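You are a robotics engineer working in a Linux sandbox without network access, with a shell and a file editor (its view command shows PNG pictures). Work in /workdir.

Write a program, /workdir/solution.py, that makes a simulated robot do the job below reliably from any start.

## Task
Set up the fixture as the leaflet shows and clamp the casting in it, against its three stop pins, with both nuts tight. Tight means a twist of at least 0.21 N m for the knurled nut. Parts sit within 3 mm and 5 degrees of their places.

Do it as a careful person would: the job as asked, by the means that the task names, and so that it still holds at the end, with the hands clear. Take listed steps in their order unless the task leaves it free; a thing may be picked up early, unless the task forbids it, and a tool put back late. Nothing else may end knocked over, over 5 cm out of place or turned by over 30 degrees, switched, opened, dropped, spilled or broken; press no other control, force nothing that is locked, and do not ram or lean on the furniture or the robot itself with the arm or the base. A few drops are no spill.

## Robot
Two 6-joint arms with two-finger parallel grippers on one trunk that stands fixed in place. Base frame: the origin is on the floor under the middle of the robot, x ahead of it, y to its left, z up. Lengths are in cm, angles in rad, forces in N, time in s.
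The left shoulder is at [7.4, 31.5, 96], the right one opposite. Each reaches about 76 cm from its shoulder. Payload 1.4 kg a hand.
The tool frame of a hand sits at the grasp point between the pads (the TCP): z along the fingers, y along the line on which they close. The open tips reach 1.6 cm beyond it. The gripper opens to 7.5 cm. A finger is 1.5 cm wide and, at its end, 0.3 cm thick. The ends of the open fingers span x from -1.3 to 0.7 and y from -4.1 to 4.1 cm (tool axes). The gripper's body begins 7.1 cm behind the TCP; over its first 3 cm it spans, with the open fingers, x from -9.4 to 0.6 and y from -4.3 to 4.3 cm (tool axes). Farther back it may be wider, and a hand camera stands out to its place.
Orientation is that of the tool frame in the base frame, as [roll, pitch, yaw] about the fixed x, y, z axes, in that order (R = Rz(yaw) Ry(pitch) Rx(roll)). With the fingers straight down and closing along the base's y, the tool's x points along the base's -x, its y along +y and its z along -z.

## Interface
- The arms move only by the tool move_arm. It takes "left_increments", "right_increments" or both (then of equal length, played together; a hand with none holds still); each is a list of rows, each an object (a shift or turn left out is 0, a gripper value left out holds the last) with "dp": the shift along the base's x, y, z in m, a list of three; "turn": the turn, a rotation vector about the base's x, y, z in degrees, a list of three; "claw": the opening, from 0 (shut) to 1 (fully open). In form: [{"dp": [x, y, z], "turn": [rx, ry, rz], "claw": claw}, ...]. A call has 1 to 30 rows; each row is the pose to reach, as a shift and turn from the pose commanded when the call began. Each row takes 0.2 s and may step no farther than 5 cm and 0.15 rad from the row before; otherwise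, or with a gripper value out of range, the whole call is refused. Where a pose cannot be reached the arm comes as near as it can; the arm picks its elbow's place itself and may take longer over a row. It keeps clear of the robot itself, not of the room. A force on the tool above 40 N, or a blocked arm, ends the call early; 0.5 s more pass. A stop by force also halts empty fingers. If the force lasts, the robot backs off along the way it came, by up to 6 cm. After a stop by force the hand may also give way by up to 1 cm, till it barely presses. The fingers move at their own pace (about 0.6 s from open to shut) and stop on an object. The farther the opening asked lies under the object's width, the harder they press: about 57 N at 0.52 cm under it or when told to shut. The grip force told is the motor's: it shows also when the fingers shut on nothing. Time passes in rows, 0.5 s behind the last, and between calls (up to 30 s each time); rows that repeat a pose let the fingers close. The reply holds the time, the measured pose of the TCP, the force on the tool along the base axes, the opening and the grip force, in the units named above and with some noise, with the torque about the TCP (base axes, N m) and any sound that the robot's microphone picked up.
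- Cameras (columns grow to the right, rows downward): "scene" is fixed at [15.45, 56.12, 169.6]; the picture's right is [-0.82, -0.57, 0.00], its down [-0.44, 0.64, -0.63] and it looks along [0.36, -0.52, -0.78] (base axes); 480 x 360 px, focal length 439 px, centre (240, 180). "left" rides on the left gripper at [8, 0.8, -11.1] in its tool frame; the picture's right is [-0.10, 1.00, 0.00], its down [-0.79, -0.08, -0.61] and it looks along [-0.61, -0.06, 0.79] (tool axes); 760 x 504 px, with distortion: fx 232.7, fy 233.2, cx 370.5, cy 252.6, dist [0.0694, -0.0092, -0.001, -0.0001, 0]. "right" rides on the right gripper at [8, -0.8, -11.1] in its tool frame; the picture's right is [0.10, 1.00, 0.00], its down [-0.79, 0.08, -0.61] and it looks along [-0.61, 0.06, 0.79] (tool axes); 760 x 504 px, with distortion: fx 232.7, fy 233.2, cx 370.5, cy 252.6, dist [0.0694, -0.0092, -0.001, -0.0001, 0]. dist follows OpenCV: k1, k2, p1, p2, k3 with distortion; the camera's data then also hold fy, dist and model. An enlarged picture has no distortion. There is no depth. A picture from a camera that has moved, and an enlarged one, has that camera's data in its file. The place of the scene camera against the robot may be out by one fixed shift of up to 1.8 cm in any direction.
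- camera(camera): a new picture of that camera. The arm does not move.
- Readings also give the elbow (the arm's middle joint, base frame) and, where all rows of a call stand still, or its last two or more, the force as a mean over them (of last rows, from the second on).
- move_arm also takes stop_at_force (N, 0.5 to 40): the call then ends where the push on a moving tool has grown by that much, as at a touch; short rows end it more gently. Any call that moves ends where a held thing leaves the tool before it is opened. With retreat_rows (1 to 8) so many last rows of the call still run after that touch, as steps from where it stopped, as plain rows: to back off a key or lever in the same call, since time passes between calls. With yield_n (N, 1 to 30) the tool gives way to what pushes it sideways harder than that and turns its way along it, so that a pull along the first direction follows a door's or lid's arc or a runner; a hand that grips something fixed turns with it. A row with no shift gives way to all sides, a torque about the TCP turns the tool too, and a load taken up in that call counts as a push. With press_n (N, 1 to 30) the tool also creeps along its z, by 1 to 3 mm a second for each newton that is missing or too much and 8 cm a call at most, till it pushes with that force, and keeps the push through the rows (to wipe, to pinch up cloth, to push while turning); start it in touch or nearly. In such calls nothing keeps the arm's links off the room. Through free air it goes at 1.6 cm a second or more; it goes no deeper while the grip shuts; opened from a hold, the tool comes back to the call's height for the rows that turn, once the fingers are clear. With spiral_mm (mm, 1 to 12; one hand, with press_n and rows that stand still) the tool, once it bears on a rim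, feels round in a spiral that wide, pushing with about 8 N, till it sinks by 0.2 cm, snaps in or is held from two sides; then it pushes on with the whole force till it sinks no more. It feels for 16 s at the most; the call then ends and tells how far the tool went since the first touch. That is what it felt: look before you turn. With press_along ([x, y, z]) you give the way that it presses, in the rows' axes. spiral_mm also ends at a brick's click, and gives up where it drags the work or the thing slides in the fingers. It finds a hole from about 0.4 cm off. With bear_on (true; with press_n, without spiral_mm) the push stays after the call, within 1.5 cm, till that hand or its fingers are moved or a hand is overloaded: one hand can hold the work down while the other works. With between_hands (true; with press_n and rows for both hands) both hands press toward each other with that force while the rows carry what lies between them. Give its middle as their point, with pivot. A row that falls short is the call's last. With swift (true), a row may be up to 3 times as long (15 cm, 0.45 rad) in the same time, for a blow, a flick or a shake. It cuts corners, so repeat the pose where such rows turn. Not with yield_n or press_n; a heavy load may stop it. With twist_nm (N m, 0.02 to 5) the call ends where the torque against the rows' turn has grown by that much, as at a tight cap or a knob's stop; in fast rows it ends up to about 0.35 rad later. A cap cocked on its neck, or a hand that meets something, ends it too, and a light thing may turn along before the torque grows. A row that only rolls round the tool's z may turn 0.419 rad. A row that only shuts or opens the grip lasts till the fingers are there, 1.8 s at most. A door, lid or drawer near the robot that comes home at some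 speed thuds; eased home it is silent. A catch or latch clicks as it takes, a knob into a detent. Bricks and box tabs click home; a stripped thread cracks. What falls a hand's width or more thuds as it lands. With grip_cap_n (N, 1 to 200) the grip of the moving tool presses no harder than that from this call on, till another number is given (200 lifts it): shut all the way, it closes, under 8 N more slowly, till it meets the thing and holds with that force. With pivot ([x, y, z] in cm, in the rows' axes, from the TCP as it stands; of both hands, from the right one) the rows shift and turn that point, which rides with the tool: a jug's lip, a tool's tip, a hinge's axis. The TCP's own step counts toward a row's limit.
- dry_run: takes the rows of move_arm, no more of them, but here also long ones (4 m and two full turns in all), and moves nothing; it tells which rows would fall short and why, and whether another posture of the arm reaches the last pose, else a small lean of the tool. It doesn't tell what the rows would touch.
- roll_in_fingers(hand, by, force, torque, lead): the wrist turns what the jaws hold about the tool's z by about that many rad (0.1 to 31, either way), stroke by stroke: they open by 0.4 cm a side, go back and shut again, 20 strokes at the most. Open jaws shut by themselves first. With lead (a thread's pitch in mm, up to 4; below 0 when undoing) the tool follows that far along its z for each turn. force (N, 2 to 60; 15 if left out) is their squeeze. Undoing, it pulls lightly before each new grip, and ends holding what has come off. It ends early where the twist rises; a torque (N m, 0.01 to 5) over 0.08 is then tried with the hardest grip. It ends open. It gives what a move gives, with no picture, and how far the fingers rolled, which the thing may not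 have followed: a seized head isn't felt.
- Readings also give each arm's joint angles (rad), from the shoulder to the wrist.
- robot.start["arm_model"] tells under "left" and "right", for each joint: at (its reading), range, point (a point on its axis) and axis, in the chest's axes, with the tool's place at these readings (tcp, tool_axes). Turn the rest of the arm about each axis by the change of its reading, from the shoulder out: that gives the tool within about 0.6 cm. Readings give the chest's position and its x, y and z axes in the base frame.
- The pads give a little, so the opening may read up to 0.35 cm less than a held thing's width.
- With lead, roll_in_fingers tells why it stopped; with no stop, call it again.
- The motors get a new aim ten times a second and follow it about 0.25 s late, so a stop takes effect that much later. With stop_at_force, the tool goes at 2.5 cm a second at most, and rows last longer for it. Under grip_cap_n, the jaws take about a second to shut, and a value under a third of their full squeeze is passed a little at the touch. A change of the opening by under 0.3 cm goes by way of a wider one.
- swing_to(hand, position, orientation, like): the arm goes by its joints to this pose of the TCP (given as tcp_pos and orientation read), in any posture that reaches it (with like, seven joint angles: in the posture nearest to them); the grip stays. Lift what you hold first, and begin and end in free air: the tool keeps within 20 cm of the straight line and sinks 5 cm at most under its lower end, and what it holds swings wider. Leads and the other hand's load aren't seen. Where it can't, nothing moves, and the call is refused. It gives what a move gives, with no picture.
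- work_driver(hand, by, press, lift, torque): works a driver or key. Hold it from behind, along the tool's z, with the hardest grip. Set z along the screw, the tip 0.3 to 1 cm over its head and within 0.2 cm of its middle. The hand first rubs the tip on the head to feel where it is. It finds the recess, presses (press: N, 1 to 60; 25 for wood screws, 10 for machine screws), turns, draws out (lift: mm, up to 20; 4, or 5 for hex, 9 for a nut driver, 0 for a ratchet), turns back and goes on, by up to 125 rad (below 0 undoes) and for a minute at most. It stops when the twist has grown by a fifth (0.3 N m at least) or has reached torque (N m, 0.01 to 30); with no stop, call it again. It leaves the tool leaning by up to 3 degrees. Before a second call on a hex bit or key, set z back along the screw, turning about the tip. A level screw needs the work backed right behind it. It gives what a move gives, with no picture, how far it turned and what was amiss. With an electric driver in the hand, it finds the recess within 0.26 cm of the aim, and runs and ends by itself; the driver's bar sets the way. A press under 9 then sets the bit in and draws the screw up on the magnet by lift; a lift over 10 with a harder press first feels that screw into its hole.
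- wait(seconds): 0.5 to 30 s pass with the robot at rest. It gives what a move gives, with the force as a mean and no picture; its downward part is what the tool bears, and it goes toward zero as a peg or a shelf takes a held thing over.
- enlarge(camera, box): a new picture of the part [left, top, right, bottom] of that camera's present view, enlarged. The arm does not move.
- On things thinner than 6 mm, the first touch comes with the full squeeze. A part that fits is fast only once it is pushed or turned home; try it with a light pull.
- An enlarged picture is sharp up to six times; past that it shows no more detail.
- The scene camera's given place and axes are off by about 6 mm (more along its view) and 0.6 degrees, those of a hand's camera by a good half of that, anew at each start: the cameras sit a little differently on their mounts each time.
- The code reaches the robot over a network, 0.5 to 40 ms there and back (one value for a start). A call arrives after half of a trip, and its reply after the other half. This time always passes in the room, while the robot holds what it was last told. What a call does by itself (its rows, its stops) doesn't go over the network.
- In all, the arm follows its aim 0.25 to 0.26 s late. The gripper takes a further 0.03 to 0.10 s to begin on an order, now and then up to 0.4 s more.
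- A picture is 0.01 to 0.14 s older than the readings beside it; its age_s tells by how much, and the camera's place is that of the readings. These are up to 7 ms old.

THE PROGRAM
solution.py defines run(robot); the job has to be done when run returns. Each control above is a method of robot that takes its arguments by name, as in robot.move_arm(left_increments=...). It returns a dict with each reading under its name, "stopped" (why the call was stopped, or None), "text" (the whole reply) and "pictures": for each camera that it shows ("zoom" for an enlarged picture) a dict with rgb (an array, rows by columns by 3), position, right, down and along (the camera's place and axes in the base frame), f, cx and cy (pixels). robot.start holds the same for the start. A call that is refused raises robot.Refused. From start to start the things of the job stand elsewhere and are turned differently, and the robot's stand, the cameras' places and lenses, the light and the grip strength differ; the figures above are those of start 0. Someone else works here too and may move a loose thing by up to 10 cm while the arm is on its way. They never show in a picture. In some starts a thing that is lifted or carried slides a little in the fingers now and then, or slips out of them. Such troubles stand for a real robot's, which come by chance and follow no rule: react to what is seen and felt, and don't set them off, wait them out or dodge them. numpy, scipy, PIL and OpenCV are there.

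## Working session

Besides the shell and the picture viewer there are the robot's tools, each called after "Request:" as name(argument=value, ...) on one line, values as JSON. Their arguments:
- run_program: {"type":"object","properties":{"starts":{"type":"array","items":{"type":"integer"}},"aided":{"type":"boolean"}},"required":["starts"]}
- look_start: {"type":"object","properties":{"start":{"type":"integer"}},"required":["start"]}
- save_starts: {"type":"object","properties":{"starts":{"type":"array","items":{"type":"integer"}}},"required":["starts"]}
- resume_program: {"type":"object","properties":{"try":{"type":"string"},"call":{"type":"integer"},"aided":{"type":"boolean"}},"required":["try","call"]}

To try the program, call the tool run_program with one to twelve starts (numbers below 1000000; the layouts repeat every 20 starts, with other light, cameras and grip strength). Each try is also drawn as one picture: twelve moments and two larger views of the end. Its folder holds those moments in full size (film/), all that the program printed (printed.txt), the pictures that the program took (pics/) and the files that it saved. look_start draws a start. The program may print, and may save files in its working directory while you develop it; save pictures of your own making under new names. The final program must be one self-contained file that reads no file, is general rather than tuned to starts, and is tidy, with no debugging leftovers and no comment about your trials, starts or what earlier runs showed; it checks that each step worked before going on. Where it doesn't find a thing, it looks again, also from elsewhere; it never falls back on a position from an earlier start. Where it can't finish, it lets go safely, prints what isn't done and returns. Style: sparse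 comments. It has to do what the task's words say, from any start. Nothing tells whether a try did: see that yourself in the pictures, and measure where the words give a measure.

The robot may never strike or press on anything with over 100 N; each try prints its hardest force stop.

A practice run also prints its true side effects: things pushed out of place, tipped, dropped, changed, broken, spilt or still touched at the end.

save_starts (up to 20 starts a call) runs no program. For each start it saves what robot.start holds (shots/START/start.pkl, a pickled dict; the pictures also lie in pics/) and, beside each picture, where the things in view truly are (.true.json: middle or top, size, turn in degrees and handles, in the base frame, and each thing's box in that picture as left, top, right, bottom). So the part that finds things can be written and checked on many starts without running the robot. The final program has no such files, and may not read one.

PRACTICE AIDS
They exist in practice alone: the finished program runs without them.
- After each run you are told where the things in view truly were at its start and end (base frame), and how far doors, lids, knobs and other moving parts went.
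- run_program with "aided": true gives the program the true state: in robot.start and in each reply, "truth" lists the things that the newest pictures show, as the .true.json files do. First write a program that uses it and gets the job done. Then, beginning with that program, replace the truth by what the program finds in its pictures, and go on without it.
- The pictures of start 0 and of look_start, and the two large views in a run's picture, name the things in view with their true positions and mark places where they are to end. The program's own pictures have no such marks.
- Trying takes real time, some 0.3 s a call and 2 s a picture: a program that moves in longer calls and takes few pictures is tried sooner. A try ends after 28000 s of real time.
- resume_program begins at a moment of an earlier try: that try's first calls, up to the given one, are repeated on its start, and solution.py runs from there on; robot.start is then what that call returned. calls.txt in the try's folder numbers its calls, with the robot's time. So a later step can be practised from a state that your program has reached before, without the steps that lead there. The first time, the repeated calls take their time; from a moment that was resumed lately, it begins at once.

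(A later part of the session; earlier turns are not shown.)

```bash
cd /workdir; cat src/a_base.py src/b_shapes.py src/c_vision.py
```

```text
"""Sets up the casting fixture as its leaflet shows and clamps the casting in it.

Lengths are in cm. The world frame is the fixture plate's: its origin lies in the middle of the
plate's face, z points up and x runs from the near stud to the far one.
"""
import functools
import itertools

import cv2
import numpy as np
from scipy.optimize import least_squares
from scipy.spatial import ConvexHull
from scipy.spatial.transform import Rotation

X, Y, Z = np.eye(3)
ORIGIN = np.zeros(3)


class Trouble(Exception):
    """A step did not work out."""


class Lost(Trouble):
    """The held thing has left the fingers."""


def vec(*values):
    return np.array(values, float)


def unit(v):
    return v / (np.linalg.norm(v, axis=-1, keepdims=True) + 1e-12)


def norm(v):
    return float(np.linalg.norm(v))


def rot(w):
    return cv2.Rodrigues(np.array(w, float))[0]


def rotvec(matrix):
    return Rotation.from_matrix(matrix).as_rotvec()


def angle_between(a, b):
    return float(np.degrees(np.arccos(np.clip(unit(a) @ unit(b), -1, 1))))


def turn_onto(a, b):
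    """The least turn that takes one direction to another."""
    return unit(np.cross(a, b)) * np.radians(angle_between(a, b))


def frame(*axes):
    return Rotation.from_matrix(np.transpose(axes)).as_matrix()


def yawed(degrees):
    return rot(Z * np.radians(degrees))


def wrap(degrees):
    return (degrees + 180.0) % 360.0 - 180.0


def bearing(v):
    return float(np.degrees(np.arctan2(v[1], v[0])))


class Pose:
    def __init__(self, p=(0, 0, 0), R=np.eye(3)):
        self.p, self.R = np.array(p, float), R

    def __call__(self, points):
        return np.asarray(points, float) @ self.R.T + self.p

    def __mul__(self, other):
        return Pose(self(other.p), self.R @ other.R)

    def inverse(self):
        return Pose(-self.p @ self.R, self.R.T)

    def moved(self, shift, turn=(0, 0, 0)):
        return Pose(self.p + shift, rot(turn) @ self.R)

    def to(self, other):
        """The shift and turn that lead from this pose to the other."""
        return np.r_[other.p - self.p, rotvec(other.R @ self.R.T)]

    def turned_about(self, point, turn):
        return Pose(point + rot(turn) @ (self.p - point), rot(turn) @ self.R)

    @property
    def yaw(self):
        return bearing(self.R[:, 0])

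    @property
    def lean(self):
        return angle_between(self.R[:, 2], Z)
# ---------------------------------------------------------------- shapes

def circle(x, y, radius, count=40):
    angles = np.arange(count) * 2 * np.pi / count
    return np.c_[x + radius * np.cos(angles), y + radius * np.sin(angles)]


def rounded(corners):
    """A polygon from (x, y, radius) corners."""
    points = []
    for before, corner, after in zip(np.roll(corners, 1, 0), np.array(corners), np.roll(corners, -1, 0)):
        a, b = unit(before[:2] - corner[:2]), unit(after[:2] - corner[:2])
        half = np.arccos(a @ b) / 2
        middle = corner[:2] + unit(a + b) * corner[2] / np.sin(half)
        first, last = (corner[:2] + v * corner[2] / np.tan(half) - middle for v in (a, b))
        points += [middle + corner[2] * unit(first + t * (last - first))
                   for t in np.linspace(0, 1, 7 if corner[2] else 1)]
    return np.array(points)


def rectangle(x0, x1, y0, y1, radius=0.0):
    return rounded([(x0, y0, radius), (x1, y0, radius), (x1, y1, radius), (x0, y1, radius)])


def grid(xs, ys):
    """A level grid of points, by rows."""
    return np.stack(np.meshgrid(xs, ys, [0]), -1)[:, :, 0]


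def trace(polygon, height, spacing):
    """Points at even steps round a polygon, with their tangents."""
    sides = np.roll(polygon, -1, 0) - polygon
    lengths = np.linalg.norm(sides, axis=1)
    ends = np.cumsum(lengths)
    count = max(int(ends[-1] / spacing), 14)
    at = (np.arange(count) + 0.5) * ends[-1] / count
    side = np.searchsorted(ends, at)
    tangents = unit(sides[side])
    points = polygon[side] + tangents * (at - ends[side] + lengths[side])[:, None]
    return np.c_[points, np.full(count, height)], np.c_[tangents, np.zeros(count)]


def segment(a, b, spacing):
    count = max(int(norm(b - a) / spacing), 1)
    return a + (b - a) * ((np.arange(count) + 0.5) / count)[:, None], np.tile(unit(b - a), (count, 1))


def joined(curves):
    curves = list(curves) + [(np.zeros((0, 3)), np.zeros((0, 3)))]
    return np.vstack([c[0] for c in curves]), np.vstack([c[1] for c in curves])


class Region:
    """Signed distances to a polygon with holes."""

    def __init__(self, outline, holes=()):
        self.low = outline.min(0) - 1
        self.cell = max(np.ptp(outline, axis=0).max() / 500, 0.015)
        size = ((outline.max(0) + 1 - self.low) / self.cell).astype(int) + 1
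        mask = np.zeros(size[::-1], np.uint8)
        for polygon, value in [(outline, 1)] + [(hole, 0) for hole in holes]:
            cv2.fillPoly(mask, [np.round((polygon - self.low) / self.cell * 16).astype(np.int32)], value, shift=4)
        outside, inside = (cv2.distanceTransform(m, cv2.DIST_L2, 5) for m in (1 - mask, mask))
        self.map = (outside - inside + mask) * self.cell

    def distance(self, u, v):
        u, v = (u - self.low[0]) / self.cell, (v - self.low[1]) / self.cell
        i, j = np.clip(v, 0, self.map.shape[0] - 1), np.clip(u, 0, self.map.shape[1] - 1)
        return self.map[(i + 0.5).astype(int), (j + 0.5).astype(int)] + np.hypot(i - v, j - u) * self.cell


class Lathe:
    """A solid of revolution from its (radius, height) profile, which runs up the outside."""

    def __init__(self, profile, at=(0, 0)):
        self.profile, self.at = np.array(profile, float), vec(*at, 0)
        bore = self.profile.copy()
        bore[bore[:, 0] == 0, 0] = -1
        self.region = Region(bore)
        radius, low, high = self.profile[:, 0].max(), self.profile[:, 1].min(), self.profile[:, 1].max()
        self.bounds = self.at + vec(-radius, -radius, low), self.at + vec(radius, radius, high)

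    def distance(self, points):
        points = points - self.at
        return self.region.distance(np.hypot(points[..., 0], points[..., 1]), points[..., 2])

    def edges(self, eye, spacing):
        curves, eye = [], eye - self.at
        for (r0, z0), (r1, z1) in zip(self.profile, np.roll(self.profile, -1, 0)):
            if r0 > 0:
                curves.append(trace(circle(0, 0, r0, 90), z0, spacing))
            if r0 > 0 and z1 - z0 > 0.2:
                graze = (r0 + (r1 - r0) / (z1 - z0) * (eye[2] - z0)) / max(norm(eye[:2]), 1e-6)
                for side in (1, -1) if abs(graze) < 0.9 else ():
                    out = yawed(bearing(eye) + side * np.degrees(np.arccos(graze)))[:, 0]
                    curves.append(segment(r0 * out + z0 * Z, r1 * out + z1 * Z, spacing / 2))
        points, tangents = joined(curves)
        return points + self.at, tangents


class Prism:
    def __init__(self, outline, low, high, holes=(), marks=()):
        self.outline, self.low, self.high = np.array(outline, float), low, high
        self.drawn = [self.outline, *holes, *marks]
        self.region = Region(self.outline, holes)
        self.bounds = vec(*self.outline.min(0), low), vec(*self.outline.max(0), high)

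    def distance(self, points):
        flat = self.region.distance(points[..., 0], points[..., 1])
        upright = np.maximum(self.low - points[..., 2], points[..., 2] - self.high)
        return np.where((flat > 0) & (upright > 0), np.hypot(flat, upright), np.maximum(flat, upright))

    def edges(self, eye, spacing):
        curves = [trace(polygon, self.high, spacing) for polygon in self.drawn]
        curves.append(trace(self.outline, self.low, spacing * 1.5))
        sides = unit(np.roll(self.outline, -1, 0) - self.outline)
        for corner, a, b in zip(self.outline, sides, np.roll(sides, 1, 0)):
            if a @ b < 0.6:
                curves.append(segment(vec(*corner, self.low), vec(*corner, self.high), spacing))
        return joined(curves)


class Hull:
    def __init__(self, points):
        self.planes = np.unique(ConvexHull(points).equations.round(4), axis=0)
        self.points, self.bounds = points, (points.min(0), points.max(0))

    def distance(self, points):
        return (points @ self.planes[:, :3].T + self.planes[:, 3]).max(-1)


class Body:
    """Solids at a pose."""

    def __init__(self, solids, pose):
        self.solids, self.pose = solids, pose

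    def distance(self, points):
        local = self.pose.inverse()(points)
        return np.min([solid.distance(local) for solid in self.solids], 0)

    def corners(self):
        return self.pose([c for solid in self.solids for c in itertools.product(*zip(*solid.bounds))])

    def wires(self):
        """Points on the body's edges and round its sides."""
        return self.pose(joined(solid.edges(eye, 0.5) for solid in self.solids for eye in (99 * X, 99 * Y))[0])

    def hides(self, points, eye, margin):
        inverse = self.pose.inverse()
        points = inverse(points)
        rays = inverse(eye) - points
        hidden = np.zeros(len(points), bool)
        for solid in self.solids:
            with np.errstate(divide='ignore', invalid='ignore'):
                a, b = (solid.bounds[0] - 0.3 - points) / rays, (solid.bounds[1] + 0.3 - points) / rays
            near, far = np.minimum(a, b).max(1).clip(0), np.maximum(a, b).min(1).clip(None, 1)
            met = np.flatnonzero((near < far) & ~hidden)
            steps = near[met, None] + (far - near)[met, None] * np.linspace(0, 1, 22) ** 1.5
            hidden[met] = solid.distance(points[met, None] + rays[met, None] * steps[..., None]).min(1) < margin
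        return hidden

    def edges(self, eye, spacing, others=(), margin=-0.03):
        """The edges that can be seen from the eye, in the body's own frame."""
        local = self.pose.inverse()(eye)
        points, tangents = joined(solid.edges(local, spacing) for solid in self.solids)
        for body in (self, *others):
            seen = ~body.hides(self.pose(points), eye, -0.025 if body is self else margin)
            points, tangents = points[seen], tangents[seen]
        return points, tangents


def share_hidden(points, eye, bodies):
    return np.any([body.hides(points, eye, 0) for body in bodies], 0).mean()


def box(low, high):
    return Hull(np.array(list(itertools.product(*zip(low, high))), float))


def box_under(height):
    return Body([box((-90, -90, height - 5), (90, 90, height))], Pose())
# ---------------------------------------------------------------- pictures

class View:
    """A picture with the pose of its camera (x right, y down, z along)."""

    def __init__(self, picture, pose):
        self.pose = pose
        self.rgb = picture['rgb']
        self.f = vec(picture['f'], picture.get('fy', picture['f']))
        self.centre = vec(picture['cx'], picture['cy']) - 0.5
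        self.dist = picture.get('dist')
        self.size = vec(*self.rgb.shape[1::-1])
        self.bright = np.percentile(self.rgb[::4, ::4], 90)
        self.tone = cv2.GaussianBlur(self.rgb.astype(np.float32) + 40, (0, 0), 0.7)

    def project(self, points, pose=None):
        pose = pose or self.pose
        local = (points - pose.p) @ pose.R
        xy = local[..., :2] / np.maximum(local[..., 2:], 0.05)
        if self.dist is not None:
            k1, k2, p1, p2 = self.dist[:4]
            x, y = xy[..., 0], xy[..., 1]
            r = np.minimum(x * x + y * y, 4.5)
            s = 1 + k1 * r + k2 * r * r
            xy = np.stack([x * s + 2 * p1 * x * y + p2 * (r + 2 * x * x),
                           y * s + 2 * p2 * x * y + p1 * (r + 2 * y * y)], -1)
        return xy * self.f + self.centre

    def rays(self, pixels):
        xy = (np.asarray(pixels, float).reshape(-1, 2) - self.centre) / self.f
        if self.dist is not None:
            xy = cv2.undistortPointsIter(xy[:, None], np.eye(3), np.array(self.dist, float),
                                         None, None, (3, 20, 1e-9))[:, 0]
        return np.c_[xy, np.ones(len(xy))] @ self.pose.R.T

    def on_plane(self, pixels, height):
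        rays = self.rays(pixels)
        return self.pose.p + rays * (height - self.pose.p[2]) / np.minimum(rays[:, 2:], -1e-3)

    def scale(self, point):
        """Pixels per cm at a point."""
        return self.f[0] / max((point - self.pose.p) @ self.pose.R[:, 2], 1.0)

    def shows(self, pixels):
        return ((pixels > 2) & (pixels < self.size - 3)).all(-1)

    def colour(self, points):
        pixels = self.project(points)
        pixels = pixels[self.shows(pixels)]
        return np.median(sample(self.rgb, pixels[None])[0], 0) if len(pixels) else None


class Camera:
    def __init__(self, robot, name):
        self.robot, self.name, self.lens = robot, name, robot.start['pictures'][name]
        self.first_pose = Pose(self.lens['position'], frame(*(self.lens[axis] for axis in ('right', 'down', 'along'))))

    def view(self, pose, point=None, half_width=None):
        """A picture taken from a pose, enlarged round a point if one is given."""
        if point is None:
            return View(self.robot.camera(camera=self.name)['pictures'][self.name], pose)
        whole = View(self.lens, pose)
        half = np.clip(half_width * whole.scale(point) / whole.size[0], 1 / 12, 0.395) * whole.size
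        middle = np.clip(whole.project(point), half, whole.size - half)
        picture = self.robot.enlarge(camera=self.name, box=[round(v) for v in (*middle - half, *middle + half)])
        return View(picture['pictures']['zoom'], pose)


def sample(image, pixels):
    return cv2.remap(image, pixels.astype(np.float32), None, cv2.INTER_LINEAR,
                     borderMode=cv2.BORDER_REPLICATE)


def differences(before, after):
    """How clearly each pixel differs from an earlier view from about the same place, from 0 to 1."""
    greys = [cv2.cvtColor(view.rgb, cv2.COLOR_RGB2GRAY) for view in (after, before)]
    corners = cv2.goodFeaturesToTrack(greys[0], 400, 0.005, 8)
    moved = cv2.calcOpticalFlowPyrLK(*greys, corners, None, maxLevel=4)[0]
    warp = cv2.findHomography(corners, moved, cv2.RANSAC, 1.0)[0]
    old = cv2.warpPerspective(np.log(before.tone), np.eye(3) if warp is None else warp, greys[0].shape[::-1],
                              flags=cv2.INTER_LINEAR | cv2.WARP_INVERSE_MAP, borderMode=cv2.BORDER_REPLICATE)
    new = np.log(after.tone)
    new -= np.median((new - old)[::4, ::4], (0, 1))
    around = np.ones((3, 3))
    excess = np.maximum(new - cv2.dilate(old, around), cv2.erode(old, around) - new).max(2)
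    return np.clip((excess - 0.03) / 0.15, 0, 1)


def edge_field(tone, blur, floor=0.012):
    """Edge directions as doubled angles, of length near 1 on an edge of any contrast."""
    gx, gy = (cv2.Sobel(np.log(tone), cv2.CV_32F, a, b) / 8 for a, b in ((1, 0), (0, 1)))
    xx, yy, xy = (gx * gx).mean(2), (gy * gy).mean(2), (gx * gy).mean(2)
    field = np.dstack([xx - yy, 2 * xy]) / (xx + yy + floor ** 2)[..., None]
    return cv2.GaussianBlur(field, (0, 0), blur)


def doubled(normals):
    return np.stack([normals[..., 0] ** 2 - normals[..., 1] ** 2,
                     2 * normals[..., 0] * normals[..., 1]], -1)


def image_normals(view, points, tangents, camera=None):
    pixels = view.project(points, camera)
    along = unit(view.project(points + 0.01 * tangents, camera) - pixels)
    return pixels, along[..., ::-1] * vec(-1, 1)


def agreement(view, field, points, tangents, shifts, camera=None, even=0.0):
    """How well an enlarged picture's edges agree with a shape's, for each shift of the shape.

    With even near 1 all directions of its edges count alike, so that one straight line is no match.
    """
    camera = camera or view.pose
    lens = camera.R @ np.array([[view.f[0], 0, 0], [0, view.f[1], 0], [*view.centre, 1]])
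    u, v, depth = (np.float32(a)[:, None] + np.float32(b)
                   for a, b in zip((shifts @ lens).T, ((points - camera.p) @ lens).T))
    depth = np.maximum(depth, 0.1)
    normals = doubled(image_normals(view, points, tangents, camera)[1])
    weights = np.exp(3 * normals @ normals.T).mean(1, keepdims=True) ** -even
    found = cv2.remap(field, u / depth, v / depth, cv2.INTER_NEAREST)
    return found.reshape(len(shifts), -1) @ np.float32(normals * weights / weights.sum()).ravel()


def likeness(view, field, body, others=()):
    """How well a picture shows a body's edges of all directions."""
    points, tangents = body.edges(view.pose.p, 0.15, others)
    if not len(points):
        return 0.0
    return agreement(view, field, body.pose(points), tangents @ body.pose.R.T, ORIGIN[None], even=0.9)[0]


def edge_offsets(view, pixels, normals, reach, rising):
    """How far along each normal the likeliest edge lies, and how strong it is."""
    steps = np.arange(-np.ceil(reach) - 1, np.ceil(reach) + 1.1, 0.5)
    line = pixels[:, None] + normals[:, None] * steps[:, None]
    side = normals[:, None, ::-1] * vec(-1, 1)
    profile = sum(sample(view.tone, line + k * side) for k in (-1.2, 0, 1.2)) / 3
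    change = profile[:, 2:] - profile[:, :-2]
    slope = np.sqrt((change ** 2).mean(2)) * ~(rising[:, None] & (change.sum(2) < 0))
    before, here, after = slope[:, :-2], slope[:, 1:-1], slope[:, 2:]
    steps = steps[2:-2]
    contrast = here / profile[:, 2:-2].mean(2)
    merit = np.sqrt(contrast) * ((here >= before) & (here > after)) * np.exp(-0.7 * (steps / reach) ** 2)
    rows, best = np.arange(len(pixels)), merit.argmax(1)
    a, b, c = before[rows, best], here[rows, best], after[rows, best]
    offsets = steps[best] + np.clip(0.25 * (a - c) / np.minimum(a - 2 * b + c, -1e-9), -0.25, 0.25)
    return offsets, contrast[rows, best] * (merit[rows, best] > 0)


class Fit:
    def __init__(self, values, spread, support, count):
        self.values, self.spread, self.support, self.count = values, spread, support, count


def fit_edges(view, model, sigma, reaches, start=None, painted=False):
    """Finds the values for which a model's edges lie on the picture's.

    model(values, frozen) gives the edge points, their tangents, the camera's pose and what it
    needs to give the same points again for values nearby. The values' prior is 0 +- sigma.
    Painted edges lie at height 0 and have their bright side to the right.
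    """
    sigma = np.asarray(sigma, float)
    values = np.zeros(len(sigma)) if start is None else np.array(start, float)
    spread, support, count = np.diag(sigma ** 2), 0.0, 0
    for reach in reaches:
        points, tangents, camera, frozen = model(values, None)
        pixels, normals = image_normals(view, points, tangents, camera)
        keep = view.shows(pixels)
        if keep.sum() < 12:
            return Fit(values, np.diag(sigma ** 2), 0.0, 0)
        pixels, normals = pixels[keep], normals[keep]
        offsets, strength = edge_offsets(view, pixels, normals, reach, painted & (points[keep, 2] == 0))
        slopes = []
        for step in np.diag(sigma * 1e-3):
            points, _, camera, _ = model(values + step, frozen)
            slopes.append(((view.project(points[keep], camera) - pixels) * normals).sum(1) * 1e3)
        slopes = np.array(slopes).T
        trust = np.clip((strength - 0.004) / 0.02, 0, 1)
        change, noise = np.zeros(len(sigma)), max(reach / 4, 0.5)
        for width in (4, 2, 1, 1):
            miss = offsets - slopes @ change
            weight = trust / (1 + (miss / (width * noise)) ** 2) ** 2 / (3 * noise) ** 2
            normal = slopes.T @ (slopes * weight[:, None]) + np.eye(len(sigma))
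            change = np.linalg.solve(normal, slopes.T @ (weight * offsets) - values / sigma)
        values = values + change * sigma
        spread = np.linalg.inv(normal) * np.outer(sigma, sigma)
        agree = (np.abs(offsets - slopes @ change) < max(1.0, reach / 2.5)) & (strength > 0.009)
        support, count = float(agree.mean()), int(agree.sum())
    return Fit(values, spread, support, count)


def reaches(first):
    """Search widths in pixels, from wide to narrow."""
    first = float(np.clip(first, 3, 40))
    return [first, *np.geomspace(first, 1.5, 3 + int(np.log2(first / 1.5) * 1.3))]


def fit_body(view, body, pivot, shifts, turns, others, reach):
    """Fits a body's pose. The columns of shifts and of turns about the pivot are its likely errors."""
    start = body.pose
    spacing = float(np.clip(4 / view.scale(pivot), 0.08, 0.4))

    def posed(values):
        return start.turned_about(pivot, turns @ values[3:]).moved(shifts @ values[:3])

    def model(values, frozen):
        pose = posed(values)
        frozen = frozen or Body(body.solids, pose).edges(view.pose.p, spacing, others, 0.08)
        return pose(frozen[0]), frozen[1] @ pose.R.T, view.pose, frozen

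    fit = fit_edges(view, model, np.ones(6), reaches(reach * view.scale(pivot)))
    fit.pose = posed(fit.values)
    return fit


def likely_poses(view, solids, poses, half, step, others=()):
    """Tries a shape's poses, each shifted about within a level square. The best come first."""
    field = edge_field(view.tone, max(0.55 * step * view.scale(poses[0].p), 0.7))
    tiles = int(np.ceil(half / (25 * step)))
    steps = np.arange(-half / tiles, half / tiles + step / 2, step)
    shifts, found = grid(steps, steps).reshape(-1, 3), []
    for tile in itertools.product(*[np.linspace(-half, half, 2 * tiles + 1)[1::2]] * 2, [0]):
        if not view.shows(view.project(poses[0].p + tile + shifts[::7])).any():
            continue
        for pose in (pose.moved(tile) for pose in poses):
            points, tangents = Body(solids, pose).edges(view.pose.p, 3 * step, others)
            if len(points) < 10:
                continue
            some = np.linspace(0, len(points) - 1, min(len(points), 90)).astype(int)
            scores = agreement(view, field, pose(points[some]), tangents[some] @ pose.R.T, shifts, even=0.5)
            square = scores.reshape(len(steps), -1)
            peaks = np.flatnonzero((square == cv2.dilate(square, np.ones((7, 7)))) & (square > 0.15))
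            found += [(float(scores[k]), pose, shifts[k]) for k in peaks]
    return [pose.moved(shift) for _, pose, shift in sorted(found, key=lambda entry: -entry[0])[:400]]
```

```bash
cd /workdir; cat src/d_parts.py src/e_arm.py
```

```text
# ---------------------------------------------------------------- the fixture and its parts

BENCH = -2.0
BENCH_TOP = Body([box((-18, -56, BENCH - 9), (26, 56, BENCH))], Pose())  # the part of it that is within reach
HOLES = {'rest pad': [(3.9, 3.5), (0.0, -6.0), (-3.9, 3.5)],
         'stop pin': [(5.785, -5.5), (5.785, 7.2), (-2.0, -9.28)],
         'heel post': [(9.8, 3.5), (-9.8, 3.5)]}
RINGS = np.array([(x, y, 0) for holes in HOLES.values() for x, y in holes])
PAINT = {'rest pad': (230, 190, 60), 'stop pin': (235, 235, 235), 'heel post': (200, 50, 50)}
RING = (0.935, 1.26)
LABEL = rectangle(-10.8, -9.2, -8.0, -1.0)
STUDS = [(6.9, 3.5), (-6.9, 3.5)]
STUD_TOP = 6.35
STUD_RIM = 6.2
THREAD_START = STUD_TOP - 0.8
SPIGOT = 1.4
TRAY_RIM = 2.25
PLATE = Body([Prism(rectangle(-11.93, 11.93, -12.44, 12.44), BENCH, 0, marks=[
    LABEL[::-1], *(circle(x, y, radius)[::way] for x, y, _ in RINGS for radius, way in zip(RING, (1, -1)))])], Pose())
STUD = [Lathe([(0, 0), (0.39, 0), (0.39, STUD_TOP - 0.15), (0.245, STUD_TOP), (0, STUD_TOP)])]
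BOLT = [Lathe([(0, 0), (0.66, 0), (0.66, 0.86), (0, 0.86)])]
BOLTS = list(itertools.product((-10.47, 10.47), (-10.97, 10.97)))


def rectified(view, middle, steps):
    return sample(view.rgb, view.project(middle + grid(steps, steps)))


def spot_rings(view, plate):
    """The painted rings found near where the plate's pose puts them, and their pixels."""
    radii = np.hypot(*np.meshgrid(*[np.arange(-9, 10) / 6] * 2))
    pattern = np.exp(-((radii - np.mean(RING)) / 0.25) ** 2).astype(np.float32)
    rings, pixels = [], []
    for ring in RINGS:
        flat = rectified(view, plate(ring), np.arange(-20, 21) / 6).max(2).astype(np.float32)
        _, score, _, peak = cv2.minMaxLoc(cv2.matchTemplate(flat, pattern, cv2.TM_CCOEFF_NORMED))
        if score > 0.55:
            rings.append(ring)
            pixels.append(view.project(plate(ring) + vec(peak[0] - 11, peak[1] - 11, 0) / 6))
    return np.array(rings), np.array(pixels)


def spot_plate(view, middle, half, yaws):
    """The plate's likeliest pose near a point, from the picture rectified to the plate's height."""
    def detail(image):
        image = image.astype(np.float32)
        return cv2.GaussianBlur(image, (0, 0), 1.3) - cv2.GaussianBlur(image, (0, 0), 4)

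    steps = np.arange(-half - 18, half + 18, 1 / 3)
    flat = detail(rectified(view, middle, steps))
    paint = [(PLATE.solids[0].outline, (50, 50, 50)), (LABEL, (220, 220, 220))]
    for name, holes in HOLES.items():
        paint += [(circle(x, y, r), c) for x, y in holes for r, c in ((RING[1], PAINT[name]), (RING[0], (50, 50, 50)))]
    best = []
    for yaw in yaws:
        drawing = np.full((432, 432, 3), 120, np.uint8)
        for polygon, colour in paint:
            cv2.fillPoly(drawing, [np.int32((polygon @ yawed(yaw)[:2, :2].T + 18) * 12 + 2)], colour)
        pattern = detail(cv2.resize(drawing, (108, 108), interpolation=cv2.INTER_AREA))
        _, score, _, (i, j) = cv2.minMaxLoc(cv2.matchTemplate(flat, pattern, cv2.TM_CCOEFF_NORMED))
        best.append((score, yaw, i, j))
    score, yaw, i, j = max(best)
    return score, Pose(middle + vec(steps[i] + 18, steps[j] + 18, 0), yawed(yaw))


class Hold:
    """A place on a part's axis to take it by, with the fingers shutting across the axis or along it."""

    def __init__(self, height, width, lengthwise=False):
        self.point, self.width, self.lengthwise = height * Z, width, lengthwise


class Kind:
    """A kind of part. Its origin lies in the face that it rests on, under the place it is held by.

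    Standing, it is taken by the first of its holds (height, width), with the fingertips at the grip's height.
    It is supplied at one of the rests' heights and one of the turns. It rights itself from
    the steady lean. Once dropped it may lie tipped by one of the tumbles' angles, or be propped
    on something at the slants' yaws, rolls and pitches.
    """

    def __init__(self, name, count, solids, tint, spots, holds, grip, rests, steady, tumbles,
                 turns=(0,), slants=((),), weight=0.0, balance=(0, 0, 0)):
        self.name, self.count, self.solids, self.tint, self.spots = name, count, solids, tint, spots
        self.width, self.grip = holds[0][1], grip
        self.rests, self.steady, self.tumbles, self.turns = rests, steady, tumbles, turns
        self.slants = [yawed(yaw) @ rot(np.radians([*tips, 0])) for yaw, *tips in itertools.product(*slants)]
        self.weight, self.balance = weight, vec(*balance)
        self.round = len(turns) == 1
        self.skin = Body(solids, Pose()).wires()
        self.head = self.skin[self.skin[:, 2] >= 0]
        self.low, self.high = self.skin[:, 2].min(), self.skin[:, 2].max()
        self.size = np.ptp(self.skin, axis=0).max()
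        self.holds = [Hold(*hold) for hold in holds] + [Hold((self.low + self.high) / 2, self.high - self.low, True)]
        self.frame = 0.6 * self.size + (5 if tint == 'black' else 0)

    def lying(self, spot, axes):
        """The pose in which it rests on a level face, with these axes and its middle over a spot."""
        points = self.skin @ axes.T
        return Pose(spot - vec(*(points.min(0) + points.max(0))[:2] / 2, points[:, 2].min()), axes)

    def ways_to_lie(self, spot, tips):
        yaws = np.linspace(0, 360, int(min(8 * self.size, 60)), endpoint=False)
        return [self.lying(spot, yawed(yaw) @ rot(X * np.radians(tip)))
                for tip in tips for yaw in (yaws[:1] if self.round and tip % 180 == 0 else yaws)]

    def straightening(self, axes, lengthwise):
        """The turn that shutting fingers give it, for its axes in the tool's frame."""
        if self.round and not lengthwise:
            return turn_onto(axes[:, 2], axes[:, 2] * vec(1, 0, 1) + 1e-6 * X)
        line = axes[:, 2 if lengthwise else 1]
        return turn_onto(line * np.copysign(1, line[1]), Y)

    def shows_in(self, view, pose):
        """Whether the picture has this kind's colour where the pose puts it."""
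        colour = view.colour(pose(self.spots))
        if colour is None:
            return False
        red, green, blue = colour + 8.0
        tints = {'red': np.log(red / green) / 0.64, 'blue': np.log(blue / red) / 0.44,
                 'yellow': np.log(min(red, green) / blue) / 0.37}
        if self.tint in tints:
            return tints[self.tint] > 0.5
        return max(tints.values()) < 1 and (self.tint == 'grey' or colour.mean() < 0.6 * view.bright)


def peg(*profile):
    return [Lathe([(0, -SPIGOT), (0.36, -SPIGOT), (0.485, 0.15 - SPIGOT), (0.485, 0), *profile])]


def ring_of(radius, height):
    return np.c_[circle(0, 0, radius, 12), np.full(12, height)]


def slot(x):
    return rounded([(x - 0.69, 4.6, 0.67), (x + 0.69, 4.6, 0.67), (x + 0.69, 10.2, 0.34), (x - 0.69, 10.2, 0.34)])


BOSS = vec(0, -4.95, 0)
BY_SPIGOT = (-0.85, 0.97)
PAD = Kind('rest pad', 3, peg((0.9, 0), (0.9, 1.38), (0, 1.38)), 'yellow', ring_of(0.4, 0.8),
           holds=[(0.7, 1.8), BY_SPIGOT], grip=0.45, rests=[0.0], steady=0, tumbles=(0, 90, 180))
PIN = Kind('stop pin', 3, peg((0.7, 0), (0.7, 3.54), (0.37, 4.0), (0, 4.0)), 'grey', ring_of(0.4, 2.0),
           holds=[(1.8, 1.4), (0.5, 1.4), (3.0, 1.4), BY_SPIGOT], grip=1.9, rests=[0.0], steady=0, tumbles=(0, 90))
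POST = Kind('heel post', 2, peg((0.9, 0), (0.9, 2.97), (0.3, 2.97), (0.3, 3.46), (0.18, 3.6), (0, 3.6)),
            'red', ring_of(0.4, 1.5),
            holds=[(1.5, 1.8), (0.4, 1.8), (2.6, 1.8), BY_SPIGOT], grip=1.3, rests=[0.0], steady=0, tumbles=(0, 90))
WASHER = Kind('washer', 2, [Lathe([(0.495, 0), (1.085, 0), (1.145, 0.06), (1.145, 0.54), (1.085, 0.6), (0.495, 0.6),
                                   (0.435, 0.54), (0.435, 0.06)])], 'grey', ring_of(0.8, 0.6),
              holds=[(0.3, 2.3)], grip=0.05, rests=[-0.2, BENCH + 0.8], steady=45, tumbles=(0, 35))
NUT = Kind('knurled nut', 2, [Lathe([(0.44, 0), (0.87, 0), (0.87, 0.6), (1.475, 0.6), (1.475, 1.78), (0.47, 1.78)])],
           'black', ring_of(0.9, 1.8),
           holds=[(1.2, 3.0)], grip=0.65, rests=[BENCH], steady=15, tumbles=(0, 45, 90, 180))
STRAP = Kind('strap', 2, [Prism([(3.85, -1.1), (3.85, 1.1), (-2.25, 1.1), (-3.85, 0.6), (-3.85, -0.6), (-2.25, -1.1)],
                                0, 1.2, [circle(0, 0, 0.5), circle(2.85, 0, 0.42)])], 'blue', ring_of(0.8, 1.2),
             holds=[(0.6, 2.2)], grip=0.35, rests=[-0.4], steady=45, tumbles=(0, 90),
             turns=range(-24, 25, 8), slants=(range(0, 360, 12), (-25, 0, 25), range(-28, 29, 14)), weight=1.2)
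CASTING = Kind('casting', 1, [
    Prism(rounded([(-4.96, -8.48, 1.4), (4.96, -8.48, 1.35), (4.96, 8.4, 1.2), (1.81, 8.4, 0.88), (0.78, 6.56, 0),
                   (-4.96, 6.0, 0.5)]) - BOSS[:2], 0, 1.53, [slot(2.0), slot(-2.0)]),
    Lathe([(0.9, 1.53), (2.25, 1.53), (1.97, 4.52), (0.91, 4.52)])], 'grey', ring_of(3.0, 1.6),
    holds=[(3.1, 4.3)], grip=2.4, rests=[BENCH], steady=0, tumbles=(0,), turns=range(-20, 21, 5),
    slants=(range(-16, 17, 8), range(-24, 37, 12), range(-24, 25, 12)), weight=6.7, balance=(0.15, 3.6, 1.1))
SUPPLY = {'left': [PAD, PIN, POST, WASHER, NUT], 'right': [CASTING, STRAP]}


class Thing(Body):
    def __init__(self, kind, pose):
        super().__init__(kind.solids, pose)
        self.kind = kind

    @property
    def middle(self):
        return self.corners().mean(0)

    @property
    def heights(self):
        return self.pose(self.kind.skin)[:, 2]

    @property
    def cover(self):
        """What hides an upright part's spigot, if it has one."""
        return [box_under(self.pose.p[2] - 0.2)] if self.pose.lean < 10 else []

    def overlaps(self, other, view):
        """Whether two finds fill the same space or the same spot of a picture."""
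        return (min(a.distance(b.pose(b.kind.spots)).min() for a, b in ((self, other), (other, self))) < 0.15
                or norm(view.project(self.middle) - view.project(other.middle)) < 0.6 * view.scale(self.middle))


# ---------------------------------------------------------------- the hand

OPENING = 7.5
PINCH = vec(0.2, 0, 1.6)
DOWN = np.diag([-1.0, 1.0, -1.0])
FINGER = [(1.6, -0.55, 0.5, 0.28), (-1.18, -3.1, 0.55, 0.75), (-3.8, -5.9, 0.55, 1.83), (-6.5, -9.4, 0.6, 3.0)]
FINGER_EDGES = [((0.452, 0, 1.603), (-0.8, -0.039, 1.327), 8), ((-0.8, -0.039, 1.327), (-3.44, 0.087, -1.67), 22),
                ((0.452, 0, 1.603), (0.52, 0.265, 1.618), 4), ((0.52, 0.265, 1.618), (0.538, 0.744, -1.176), 18),
                ((0.538, 0.744, -1.176), (0.554, 1.827, -3.82), 22)]


@functools.lru_cache
def hand_solids(opening):
    fingers = [Hull(np.array([(x, side * (opening / 2 + y), z) for z, back, front, thick in FINGER[k:k + 2]
                              for x in (back, front) for y in (0, thick)]))
               for side in (1, -1) for k in range(3)]
    return fingers + [box((-9.4, -4.5, -18), (0.6, 4.5, -6.5))]


def finger_edges(opening):
    return joined((mirror * (np.linspace(a, b, count + 6)[3:-3] + Y * opening / 2),
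                   np.tile(mirror * unit(np.subtract(b, a)), (count, 1)))
                  for mirror in (vec(1, 1, 1), vec(1, -1, 1)) for a, b, count in FINGER_EDGES)


def attitude(heading, tilt):
    """The tool's axes with the fingers pointing down and, by the tilt, toward the heading."""
    return yawed(heading) @ rot(-Y * np.radians(tilt)) @ DOWN


def pinching(point, heading, tilt):
    return Pose(point, attitude(heading, tilt)) * Pose(-PINCH)


def upward(pose):
    """The side from which a standing part is taken: from above, unless it clearly leans."""
    return pose.R[:, 2] if pose.lean > 8 else Z


def gripping(kind, pose, heading, tilt):
    point = pose(Z * kind.grip)
    return pinching(point, heading, tilt).turned_about(point, turn_onto(Z, upward(pose)))
# ---------------------------------------------------------------- the arms

JOINTS = [0, 1, 3, 4, 5, 6]
STIFFNESS = vec(80, 80, 80, 20, 10, 10) * 100
FRICTION = np.radians([0.28, 0.8, 0.45, 0.42, 0.38, 0.32])
SCATTER = np.radians([0.08, 0.16, 0.35, 0.26, 0.11, 0.07])
BACKLASH = np.radians([0.155, 0, 0, 0, 0, 0])
ELBOW_BENT = 0.72  # a straighter arm sways in a way that the readings do not show


class Chain:
    """An arm's six joints, from the robot's own model."""

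    def __init__(self, model, chest):
        self.home = np.array(model['at'])[JOINTS]
        self.low, self.high = np.array(model['range'])[JOINTS].T + vec(0.07, -0.07)[:, None]
        self.low[2] = ELBOW_BENT
        self.points = chest(np.array(model['point'])[JOINTS])
        self.axes = unit(np.array(model['axis'])[JOINTS]) @ chest.R.T
        self.tool = chest * Pose(model['tcp'], frame(*model['tool_axes']))

    def forward(self, angles):
        """The tool's pose and its Jacobian."""
        link, axes, points = Pose(), np.zeros((6, 3)), np.zeros((6, 3))
        for k, turn in enumerate(self.axes * (angles - self.home)[:, None]):
            axes[k], points[k] = link.R @ self.axes[k], link(self.points[k])
            matrix = rot(turn)
            link = link * Pose(self.points[k] - matrix @ self.points[k], matrix)
        pose = link * self.tool
        return pose, np.vstack([np.cross(axes, pose.p - points).T, axes.T])

    def solve(self, goal, angles):
        """The joint angles nearest to a pose, and what they miss it by. The place counts most."""
        weights = vec(1, 1, 1, 6, 6, 6)
        for _ in range(40):
            pose, jacobian = self.forward(angles)
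            miss, jacobian = pose.to(goal) * weights, jacobian * weights[:, None]
            free = np.ones(6)
            for _ in range(2):
                used = jacobian * free
                step = np.linalg.solve(used.T @ used + 0.3 * np.eye(6), used.T @ miss)
                free *= ~((angles <= self.low) & (step < 0) | (angles >= self.high) & (step > 0))
                if free.all():
                    break
            if np.abs(step).max() < 2e-5:
                break
            angles = np.clip(angles + step / max(1, np.abs(step).max() / 0.3), self.low, self.high)
        return angles, norm(miss)


class Friction:
    """How far each joint's aim has to lead it before it moves: a middle and a half width."""

    def __init__(self):
        self.state = np.c_[np.zeros(6), FRICTION]
        self.spread = np.diag([0.3, 0.3]) ** 2 * FRICTION[:, None, None] ** 2

    def lead(self, way):
        return self.state[:, 0] + way * self.state[:, 1]

    def learn(self, way, lead, travel):
        drift = np.diag([0.03 ** 2 + 0.15 ** 2 * travel, 0.02 ** 2 + 0.08 ** 2 * travel])
        self.spread += drift * FRICTION[:, None, None] ** 2
        for k in np.flatnonzero(way):
            row = vec(1, way[k])
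            gain = self.spread[k] @ row / (row @ self.spread[k] @ row + (1.2 * SCATTER[k]) ** 2)
            self.state[k] += gain * np.clip(lead[k] - row @ self.state[k], -3 * SCATTER[k], 3 * SCATTER[k])
            self.spread[k] -= np.outer(gain, row @ self.spread[k])
        self.state[:, 1] = np.clip(self.state[:, 1], 0.5 * FRICTION, 2.5 * FRICTION)


class Arm:
    """Moves an arm in the plate's frame. Pictures of the plate correct what the motors read."""

    def __init__(self, robot, side, base):
        start = robot.start
        self.robot, self.side, self.base = robot, side, base
        self.sign = 1 if side == 'left' else -1
        self.chain = Chain(start['arm_model'][side], Pose(start['chest position'], frame(*start['chest axes'])))
        self.reading = start
        self.motors = self.read_motors()
        self.aim, self.lag, self.adrift = self.motors.copy(), np.zeros(6), True
        self.friction = Friction()
        self.opening = OPENING
        self.camera = Camera(robot, side)
        self.mount = self.read_pose().inverse() * self.camera.first_pose
        self.casing = [box(vec(7.6, 0.8 * self.sign - 1.4, -13.6), vec(10.5, 0.8 * self.sign + 1.4, -10.7)),
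                       box(vec(0, 0.8 * self.sign - 0.7, -16), vec(9.5, 0.8 * self.sign + 0.7, -12))]
        # Errors: six joint offsets, six sags, then the shift and turn of the base.
        self.errors = np.zeros(12)
        self.spread = np.diag(np.r_[np.radians([0.5, 0.7, 0.7, 2, 2, 2, 0.01, 0.8, 0.8, 1.5, 1.5, 1.5]),
                                    1.5, 1.5, 1.5, np.radians([0.3, 0.3, 2])] ** 2)
        self.held, self.in_hand, self.clasp, self.load = None, None, 0.0, 0.0
        self.other = None

    def read(self, name):
        return np.array(self.reading[f'{self.side}_{name}'], float)

    @property
    def width(self):
        return float(self.read('gripper_width'))

    def read_pose(self):
        return Pose(self.read('tcp_pos'), Rotation.from_euler('xyz', self.read('orientation')).as_matrix())

    def read_motors(self):
        """The joint angles, refined by the tool's place, which is told with more digits."""
        angles = self.read('joint angles')[JOINTS]
        pose, jacobian = self.chain.forward(angles)
        slopes = jacobian[:3]
        return angles + slopes.T @ np.linalg.solve(slopes @ slopes.T + 400 * np.eye(3), self.read('tcp_pos') - pose.p)

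    def error_terms(self, angles):
        return np.c_[np.eye(6), np.diag(self.chain.forward(angles)[1][2] / vec(50, 50, 50, 20, 20, 20))]

    @property
    def angles(self):
        return self.motors + self.lag + self.error_terms(self.motors) @ self.errors

    @property
    def pose(self):
        return self.base * self.chain.forward(self.angles)[0]

    def jacobian(self, point, angles=None):
        """How the joints shift and turn a point of the tool's frame."""
        pose, jacobian = self.chain.forward(self.angles if angles is None else angles)
        shift, turn = self.base.R @ jacobian[:3], self.base.R @ jacobian[3:]
        return np.vstack([shift + np.cross(turn.T, self.base.R @ pose.R @ point).T, turn])

    def hand(self, pose=None, opening=None):
        opening = self.width if opening is None else opening
        return Body(hand_solids(round(opening, 1)) + self.casing, pose or self.pose)

    def solve(self, goal, start=None):
        return self.chain.solve(self.base.inverse() * goal, self.angles if start is None else start)

    def facing(self, point):
        """The heading from the shoulder to a point."""
        return bearing(point - self.base(self.chain.points[0]))

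    # -- pictures

    def look(self, point=None, half_width=None):
        return self.camera.view(self.pose * self.mount, point, half_width)

    def doubt(self, camera):
        """How the errors move the camera, and the spread of its pose."""
        lever = np.cross(np.eye(3), camera.p - self.base.p).T
        slopes = np.c_[self.jacobian(self.mount.p) @ self.error_terms(self.motors),
                       np.block([[np.eye(3), lever], [np.zeros((3, 3)), np.eye(3)]])]
        return slopes, slopes @ self.spread @ slopes.T + np.diag([0.005] * 3 + [0.0003] * 3) ** 2

    def correct(self, camera, change, remaining):
        """Takes in a measured change to the camera's pose, with the spread that remains."""
        slopes, spread = self.doubt(camera)
        gain = self.spread @ slopes.T @ np.linalg.inv(spread)
        self.spread -= gain @ (spread - remaining) @ gain.T
        update = gain @ change
        self.errors += update[:12]
        self.base = self.base.moved(update[12:15], update[15:])

    def unsettle(self, degrees):
        self.spread[:6, :6] += np.diag(np.radians(degrees * vec(0.4, 0.4, 0.4, 1, 1, 1)) ** 2)

    # -- motion

    def call(self, control, **arguments):
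        """Works a control. Both arms take the readings, as an arm at rest creeps."""
        reading = getattr(self.robot, control)(**arguments)
        self.take_reading(reading)
        self.other.take_reading(reading)

    def take_reading(self, reading):
        self.reading = reading
        moved = self.read_motors() - self.motors
        self.motors = self.motors + moved
        self.lag = np.clip(self.lag - moved, -BACKLASH, BACKLASH)
        self.unsettle(0.03 + 0.6 * np.sqrt(norm(moved)) * min(1, 10 * norm(moved)))

    def anchor(self):
        """Commands the present pose outright, so that later increments start from a known pose."""
        aim = self.motors + self.friction.lead(0) + self.bearing_lead(self.angles, None)
        pose = self.chain.forward(aim)[0]
        try:
            self.call('swing_to', hand=self.side, position=list(pose.p), like=list(np.insert(aim, 2, 0)),
                      orientation=list(Rotation.from_matrix(pose.R).as_euler('xyz')))
            self.aim, self.adrift = aim, False
        except self.robot.Refused:
            pass

    def play(self, aims, **options):
        start = self.chain.forward(self.aim)[0]
        changes = [start.to(self.chain.forward(aim)[0]) for aim in aims]
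        rows = [{'dp': list(change[:3] / 100), 'turn': list(np.degrees(change[3:])),
                 'claw': float(np.clip(self.opening / OPENING, 0, 1))} for change in changes]
        self.call('move_arm', **{f'{self.side}_increments': rows}, **options)
        ended = self.reading['stopped'] or 'out of reach' in self.reading['text']
        self.aim = self.motors + self.friction.lead(0) if ended else aims[-1]
        self.adrift |= bool(ended)
        if self.held and self.width < self.clasp - 0.6:
            self.clasp = self.width
            raise Lost(f'the {self.held.kind.name} has slipped in the fingers')
        return not ended

    def send(self, aims, opening=None, **options):
        """Plays a list of joint aims. Tells whether it got through them without a stop."""
        if opening is not None:
            self.opening, aims = opening, [self.aim] + aims
        aims, balked = self.spaced(aims), False
        while aims:
            if self.play(aims[:30], **options):
                aims = aims[30:]
            elif self.reading['stopped'] or balked:
                return False
            else:
                self.anchor()
                nearest = np.linalg.norm(np.array(aims[:30]) - self.aim, axis=1).argmin()
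                aims, balked = self.spaced(aims[nearest:]), True
        return True

    def bearing_lead(self, angles, push):
        """The lead that carries the load and makes a push: a point of the tool's frame and its wrench."""
        torque = np.zeros(6)
        if self.load:
            torque += self.jacobian(self.in_hand(self.held.kind.balance), angles)[2] * self.load
        if push:
            torque += self.jacobian(push[0], angles).T @ np.pad(push[1], (0, 6 - len(push[1])))
        return torque / STIFFNESS

    def drive(self, path, touching=False, push=None, opening=None, **options):
        """Leads the joints along a path of angles, with friction and backlash taken up ahead."""
        before, start, lag, way, aims = self.angles, self.motors, self.lag, np.zeros(6), []
        offset = self.error_terms(self.motors) @ self.errors
        for angles in path:
            way = np.clip(way + (angles - before) / (0.6 * SCATTER), -1, 1)
            lag = np.where(np.abs(way) == 1, -way * BACKLASH, lag)
            offset = self.error_terms(angles - offset) @ self.errors
            before, bearing_lead = angles, self.bearing_lead(angles, push)
            aims.append(angles - offset - lag + self.friction.lead(way) + bearing_lead)
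        if not self.send(aims + aims[-1:], opening, **options):
            return False
        if not touching and not push:
            moved, short = np.abs(self.motors - start) > 0.5 * SCATTER, np.abs(path[-1] - self.angles) > SCATTER
            slid = (np.abs(way) == 1) & (moved | short)
            self.friction.learn(way * slid, self.aim - self.motors - bearing_lead, norm(self.motors - start))
        return True

    def relax(self, opening=None):
        """Takes all push off the tool where it stands."""
        self.drive([self.angles], touching=True, opening=opening)

    def wiggle(self, push, degrees):
        """Rocks the wrist round in a small circle while pushing."""
        middle = self.motors + self.friction.lead(vec(0, 1, 0, 0, 0, 0)) + self.bearing_lead(self.angles, push)
        size = self.friction.state[:, 1] + np.radians(degrees) * vec(0, 0, 0, 1, 1.6, 0)
        self.send([middle + size * vec(0, 0, 0, np.cos(angle), np.sin(angle), 0)
                   for angle in np.arange(7) * np.pi / 3] + [middle])

    def spaced(self, aims):
        """The aims, with more between them where a step is too long for a row."""
        done, pending = [self.aim], list(aims)
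        while pending:
            step = self.chain.forward(done[-1])[0].to(self.chain.forward(pending[0])[0])
            if norm(step[:3]) > 4.5 or norm(step[3:]) > 0.147:
                pending.insert(0, (done[-1] + pending[0]) / 2)
            else:
                done.append(pending.pop(0))
        return done[1:]

    def line(self, goal, step=1.5, start=None):
        """Joint angles along a straight line."""
        path = [self.angles if start is None else start]
        first = self.base * self.chain.forward(path[0])[0]
        change = first.to(goal)
        count = 1 + int(max(norm(change[:3]) / step, norm(change[3:]) / 0.1))
        for share in np.arange(1, count + 1) / count:
            path.append(self.solve(first.moved(share * change[:3], share * change[3:]), path[-1])[0])
        return path[1:]

    def go(self, goal, step=1.5, **options):
        return self.drive(self.line(goal, step), **options)

    def easy_posture(self, point):
        """Joint angles at a point with the wrist far from its limits, to start a solution from."""
        return self.solve(pinching(point, self.facing(point), 35))[0]

    def route(self, goal, height):
        """Joint angles that lead up to a height, across and down to a goal."""
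        here, above = self.pose, goal.moved(Z * max(height - goal.p[2], 0))
        path = self.line(here.moved(Z * max(height - here.p[2], 0)), 2.5)
        over = self.solve(above, self.easy_posture(above.p))[0]
        count = 2 + int(max(np.abs(over - path[-1]) * vec(16, 16, 12, 10, 10, 10)))
        for angles in np.linspace(path[-1], over, count)[1:]:
            pose = self.base * self.chain.forward(angles)[0]
            dip = height - 1 - pose.p[2]
            path.append(self.solve(pose.moved(dip * Z), angles)[0] if dip > 0 else angles)
        return path + self.line(goal, 2.0, over)

    def travel(self, goal, height, opening=None):
        for _ in range(3):
            if self.adrift:
                if self.pose.p[2] < height:
                    self.go(self.pose.moved((height - self.pose.p[2]) * Z), touching=True)
                self.anchor()
            if self.drive(self.route(goal, height), opening=opening):
                return
        raise Trouble(f'the {self.side} arm is blocked')

    def follow(self, poses, **options):
        path = [self.angles]
        for pose in poses:
            path.append(self.solve(pose, path[-1])[0])
        return self.drive(path[1:], **options)

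    def miss(self, goal, point):
        here = self.pose
        return np.r_[goal(point) - here(point), here.to(goal)[3:]]

    def nudge(self, goal, point, tolerance):
        """One fine step toward a pose, by the joints that make it most surely.

        The tolerance holds for the shift of a point of the tool's frame and for the turn.
        """
        miss, jacobian = self.miss(goal, point) / tolerance, self.jacobian(point) / tolerance[:, None]
        leverage = np.linalg.norm(jacobian, axis=0)
        options = []
        for free in itertools.product((0, 1), repeat=6):
            used = jacobian * free
            step = np.linalg.solve(used.T @ used + np.diag((0.1 * leverage) ** 2), used.T @ miss)
            doubt = np.hypot(0.6 * SCATTER + 0.3 * BACKLASH, 0.1 * step) * free
            options.append((norm(used @ step - miss) ** 2 + norm(leverage * doubt) ** 2, free, step))
        _, free, step = min(options)
        return any(free) and self.drive([self.angles + step])

    def settle(self, goal, point, tolerance):
        """Takes fine steps toward a pose till it is reached or the hand is blocked."""
        stalls = 0
        for slack in np.geomspace(1, 2, 14):
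            miss = self.miss(goal, point)
            share = np.abs(miss / tolerance / slack)
            if norm(share[:2]) < 1.2 and share[2:].max() < 1.5 or stalls > 1 or not self.nudge(goal, point, tolerance):
                break
            stalls += norm(self.miss(goal, point)[:3]) > max(0.35, norm(miss[:3]) - 0.05) and norm(miss[:3]) > 0.35

    def grip(self, opening, **options):
        self.send([self.aim], opening, **options)
        return self.width
```

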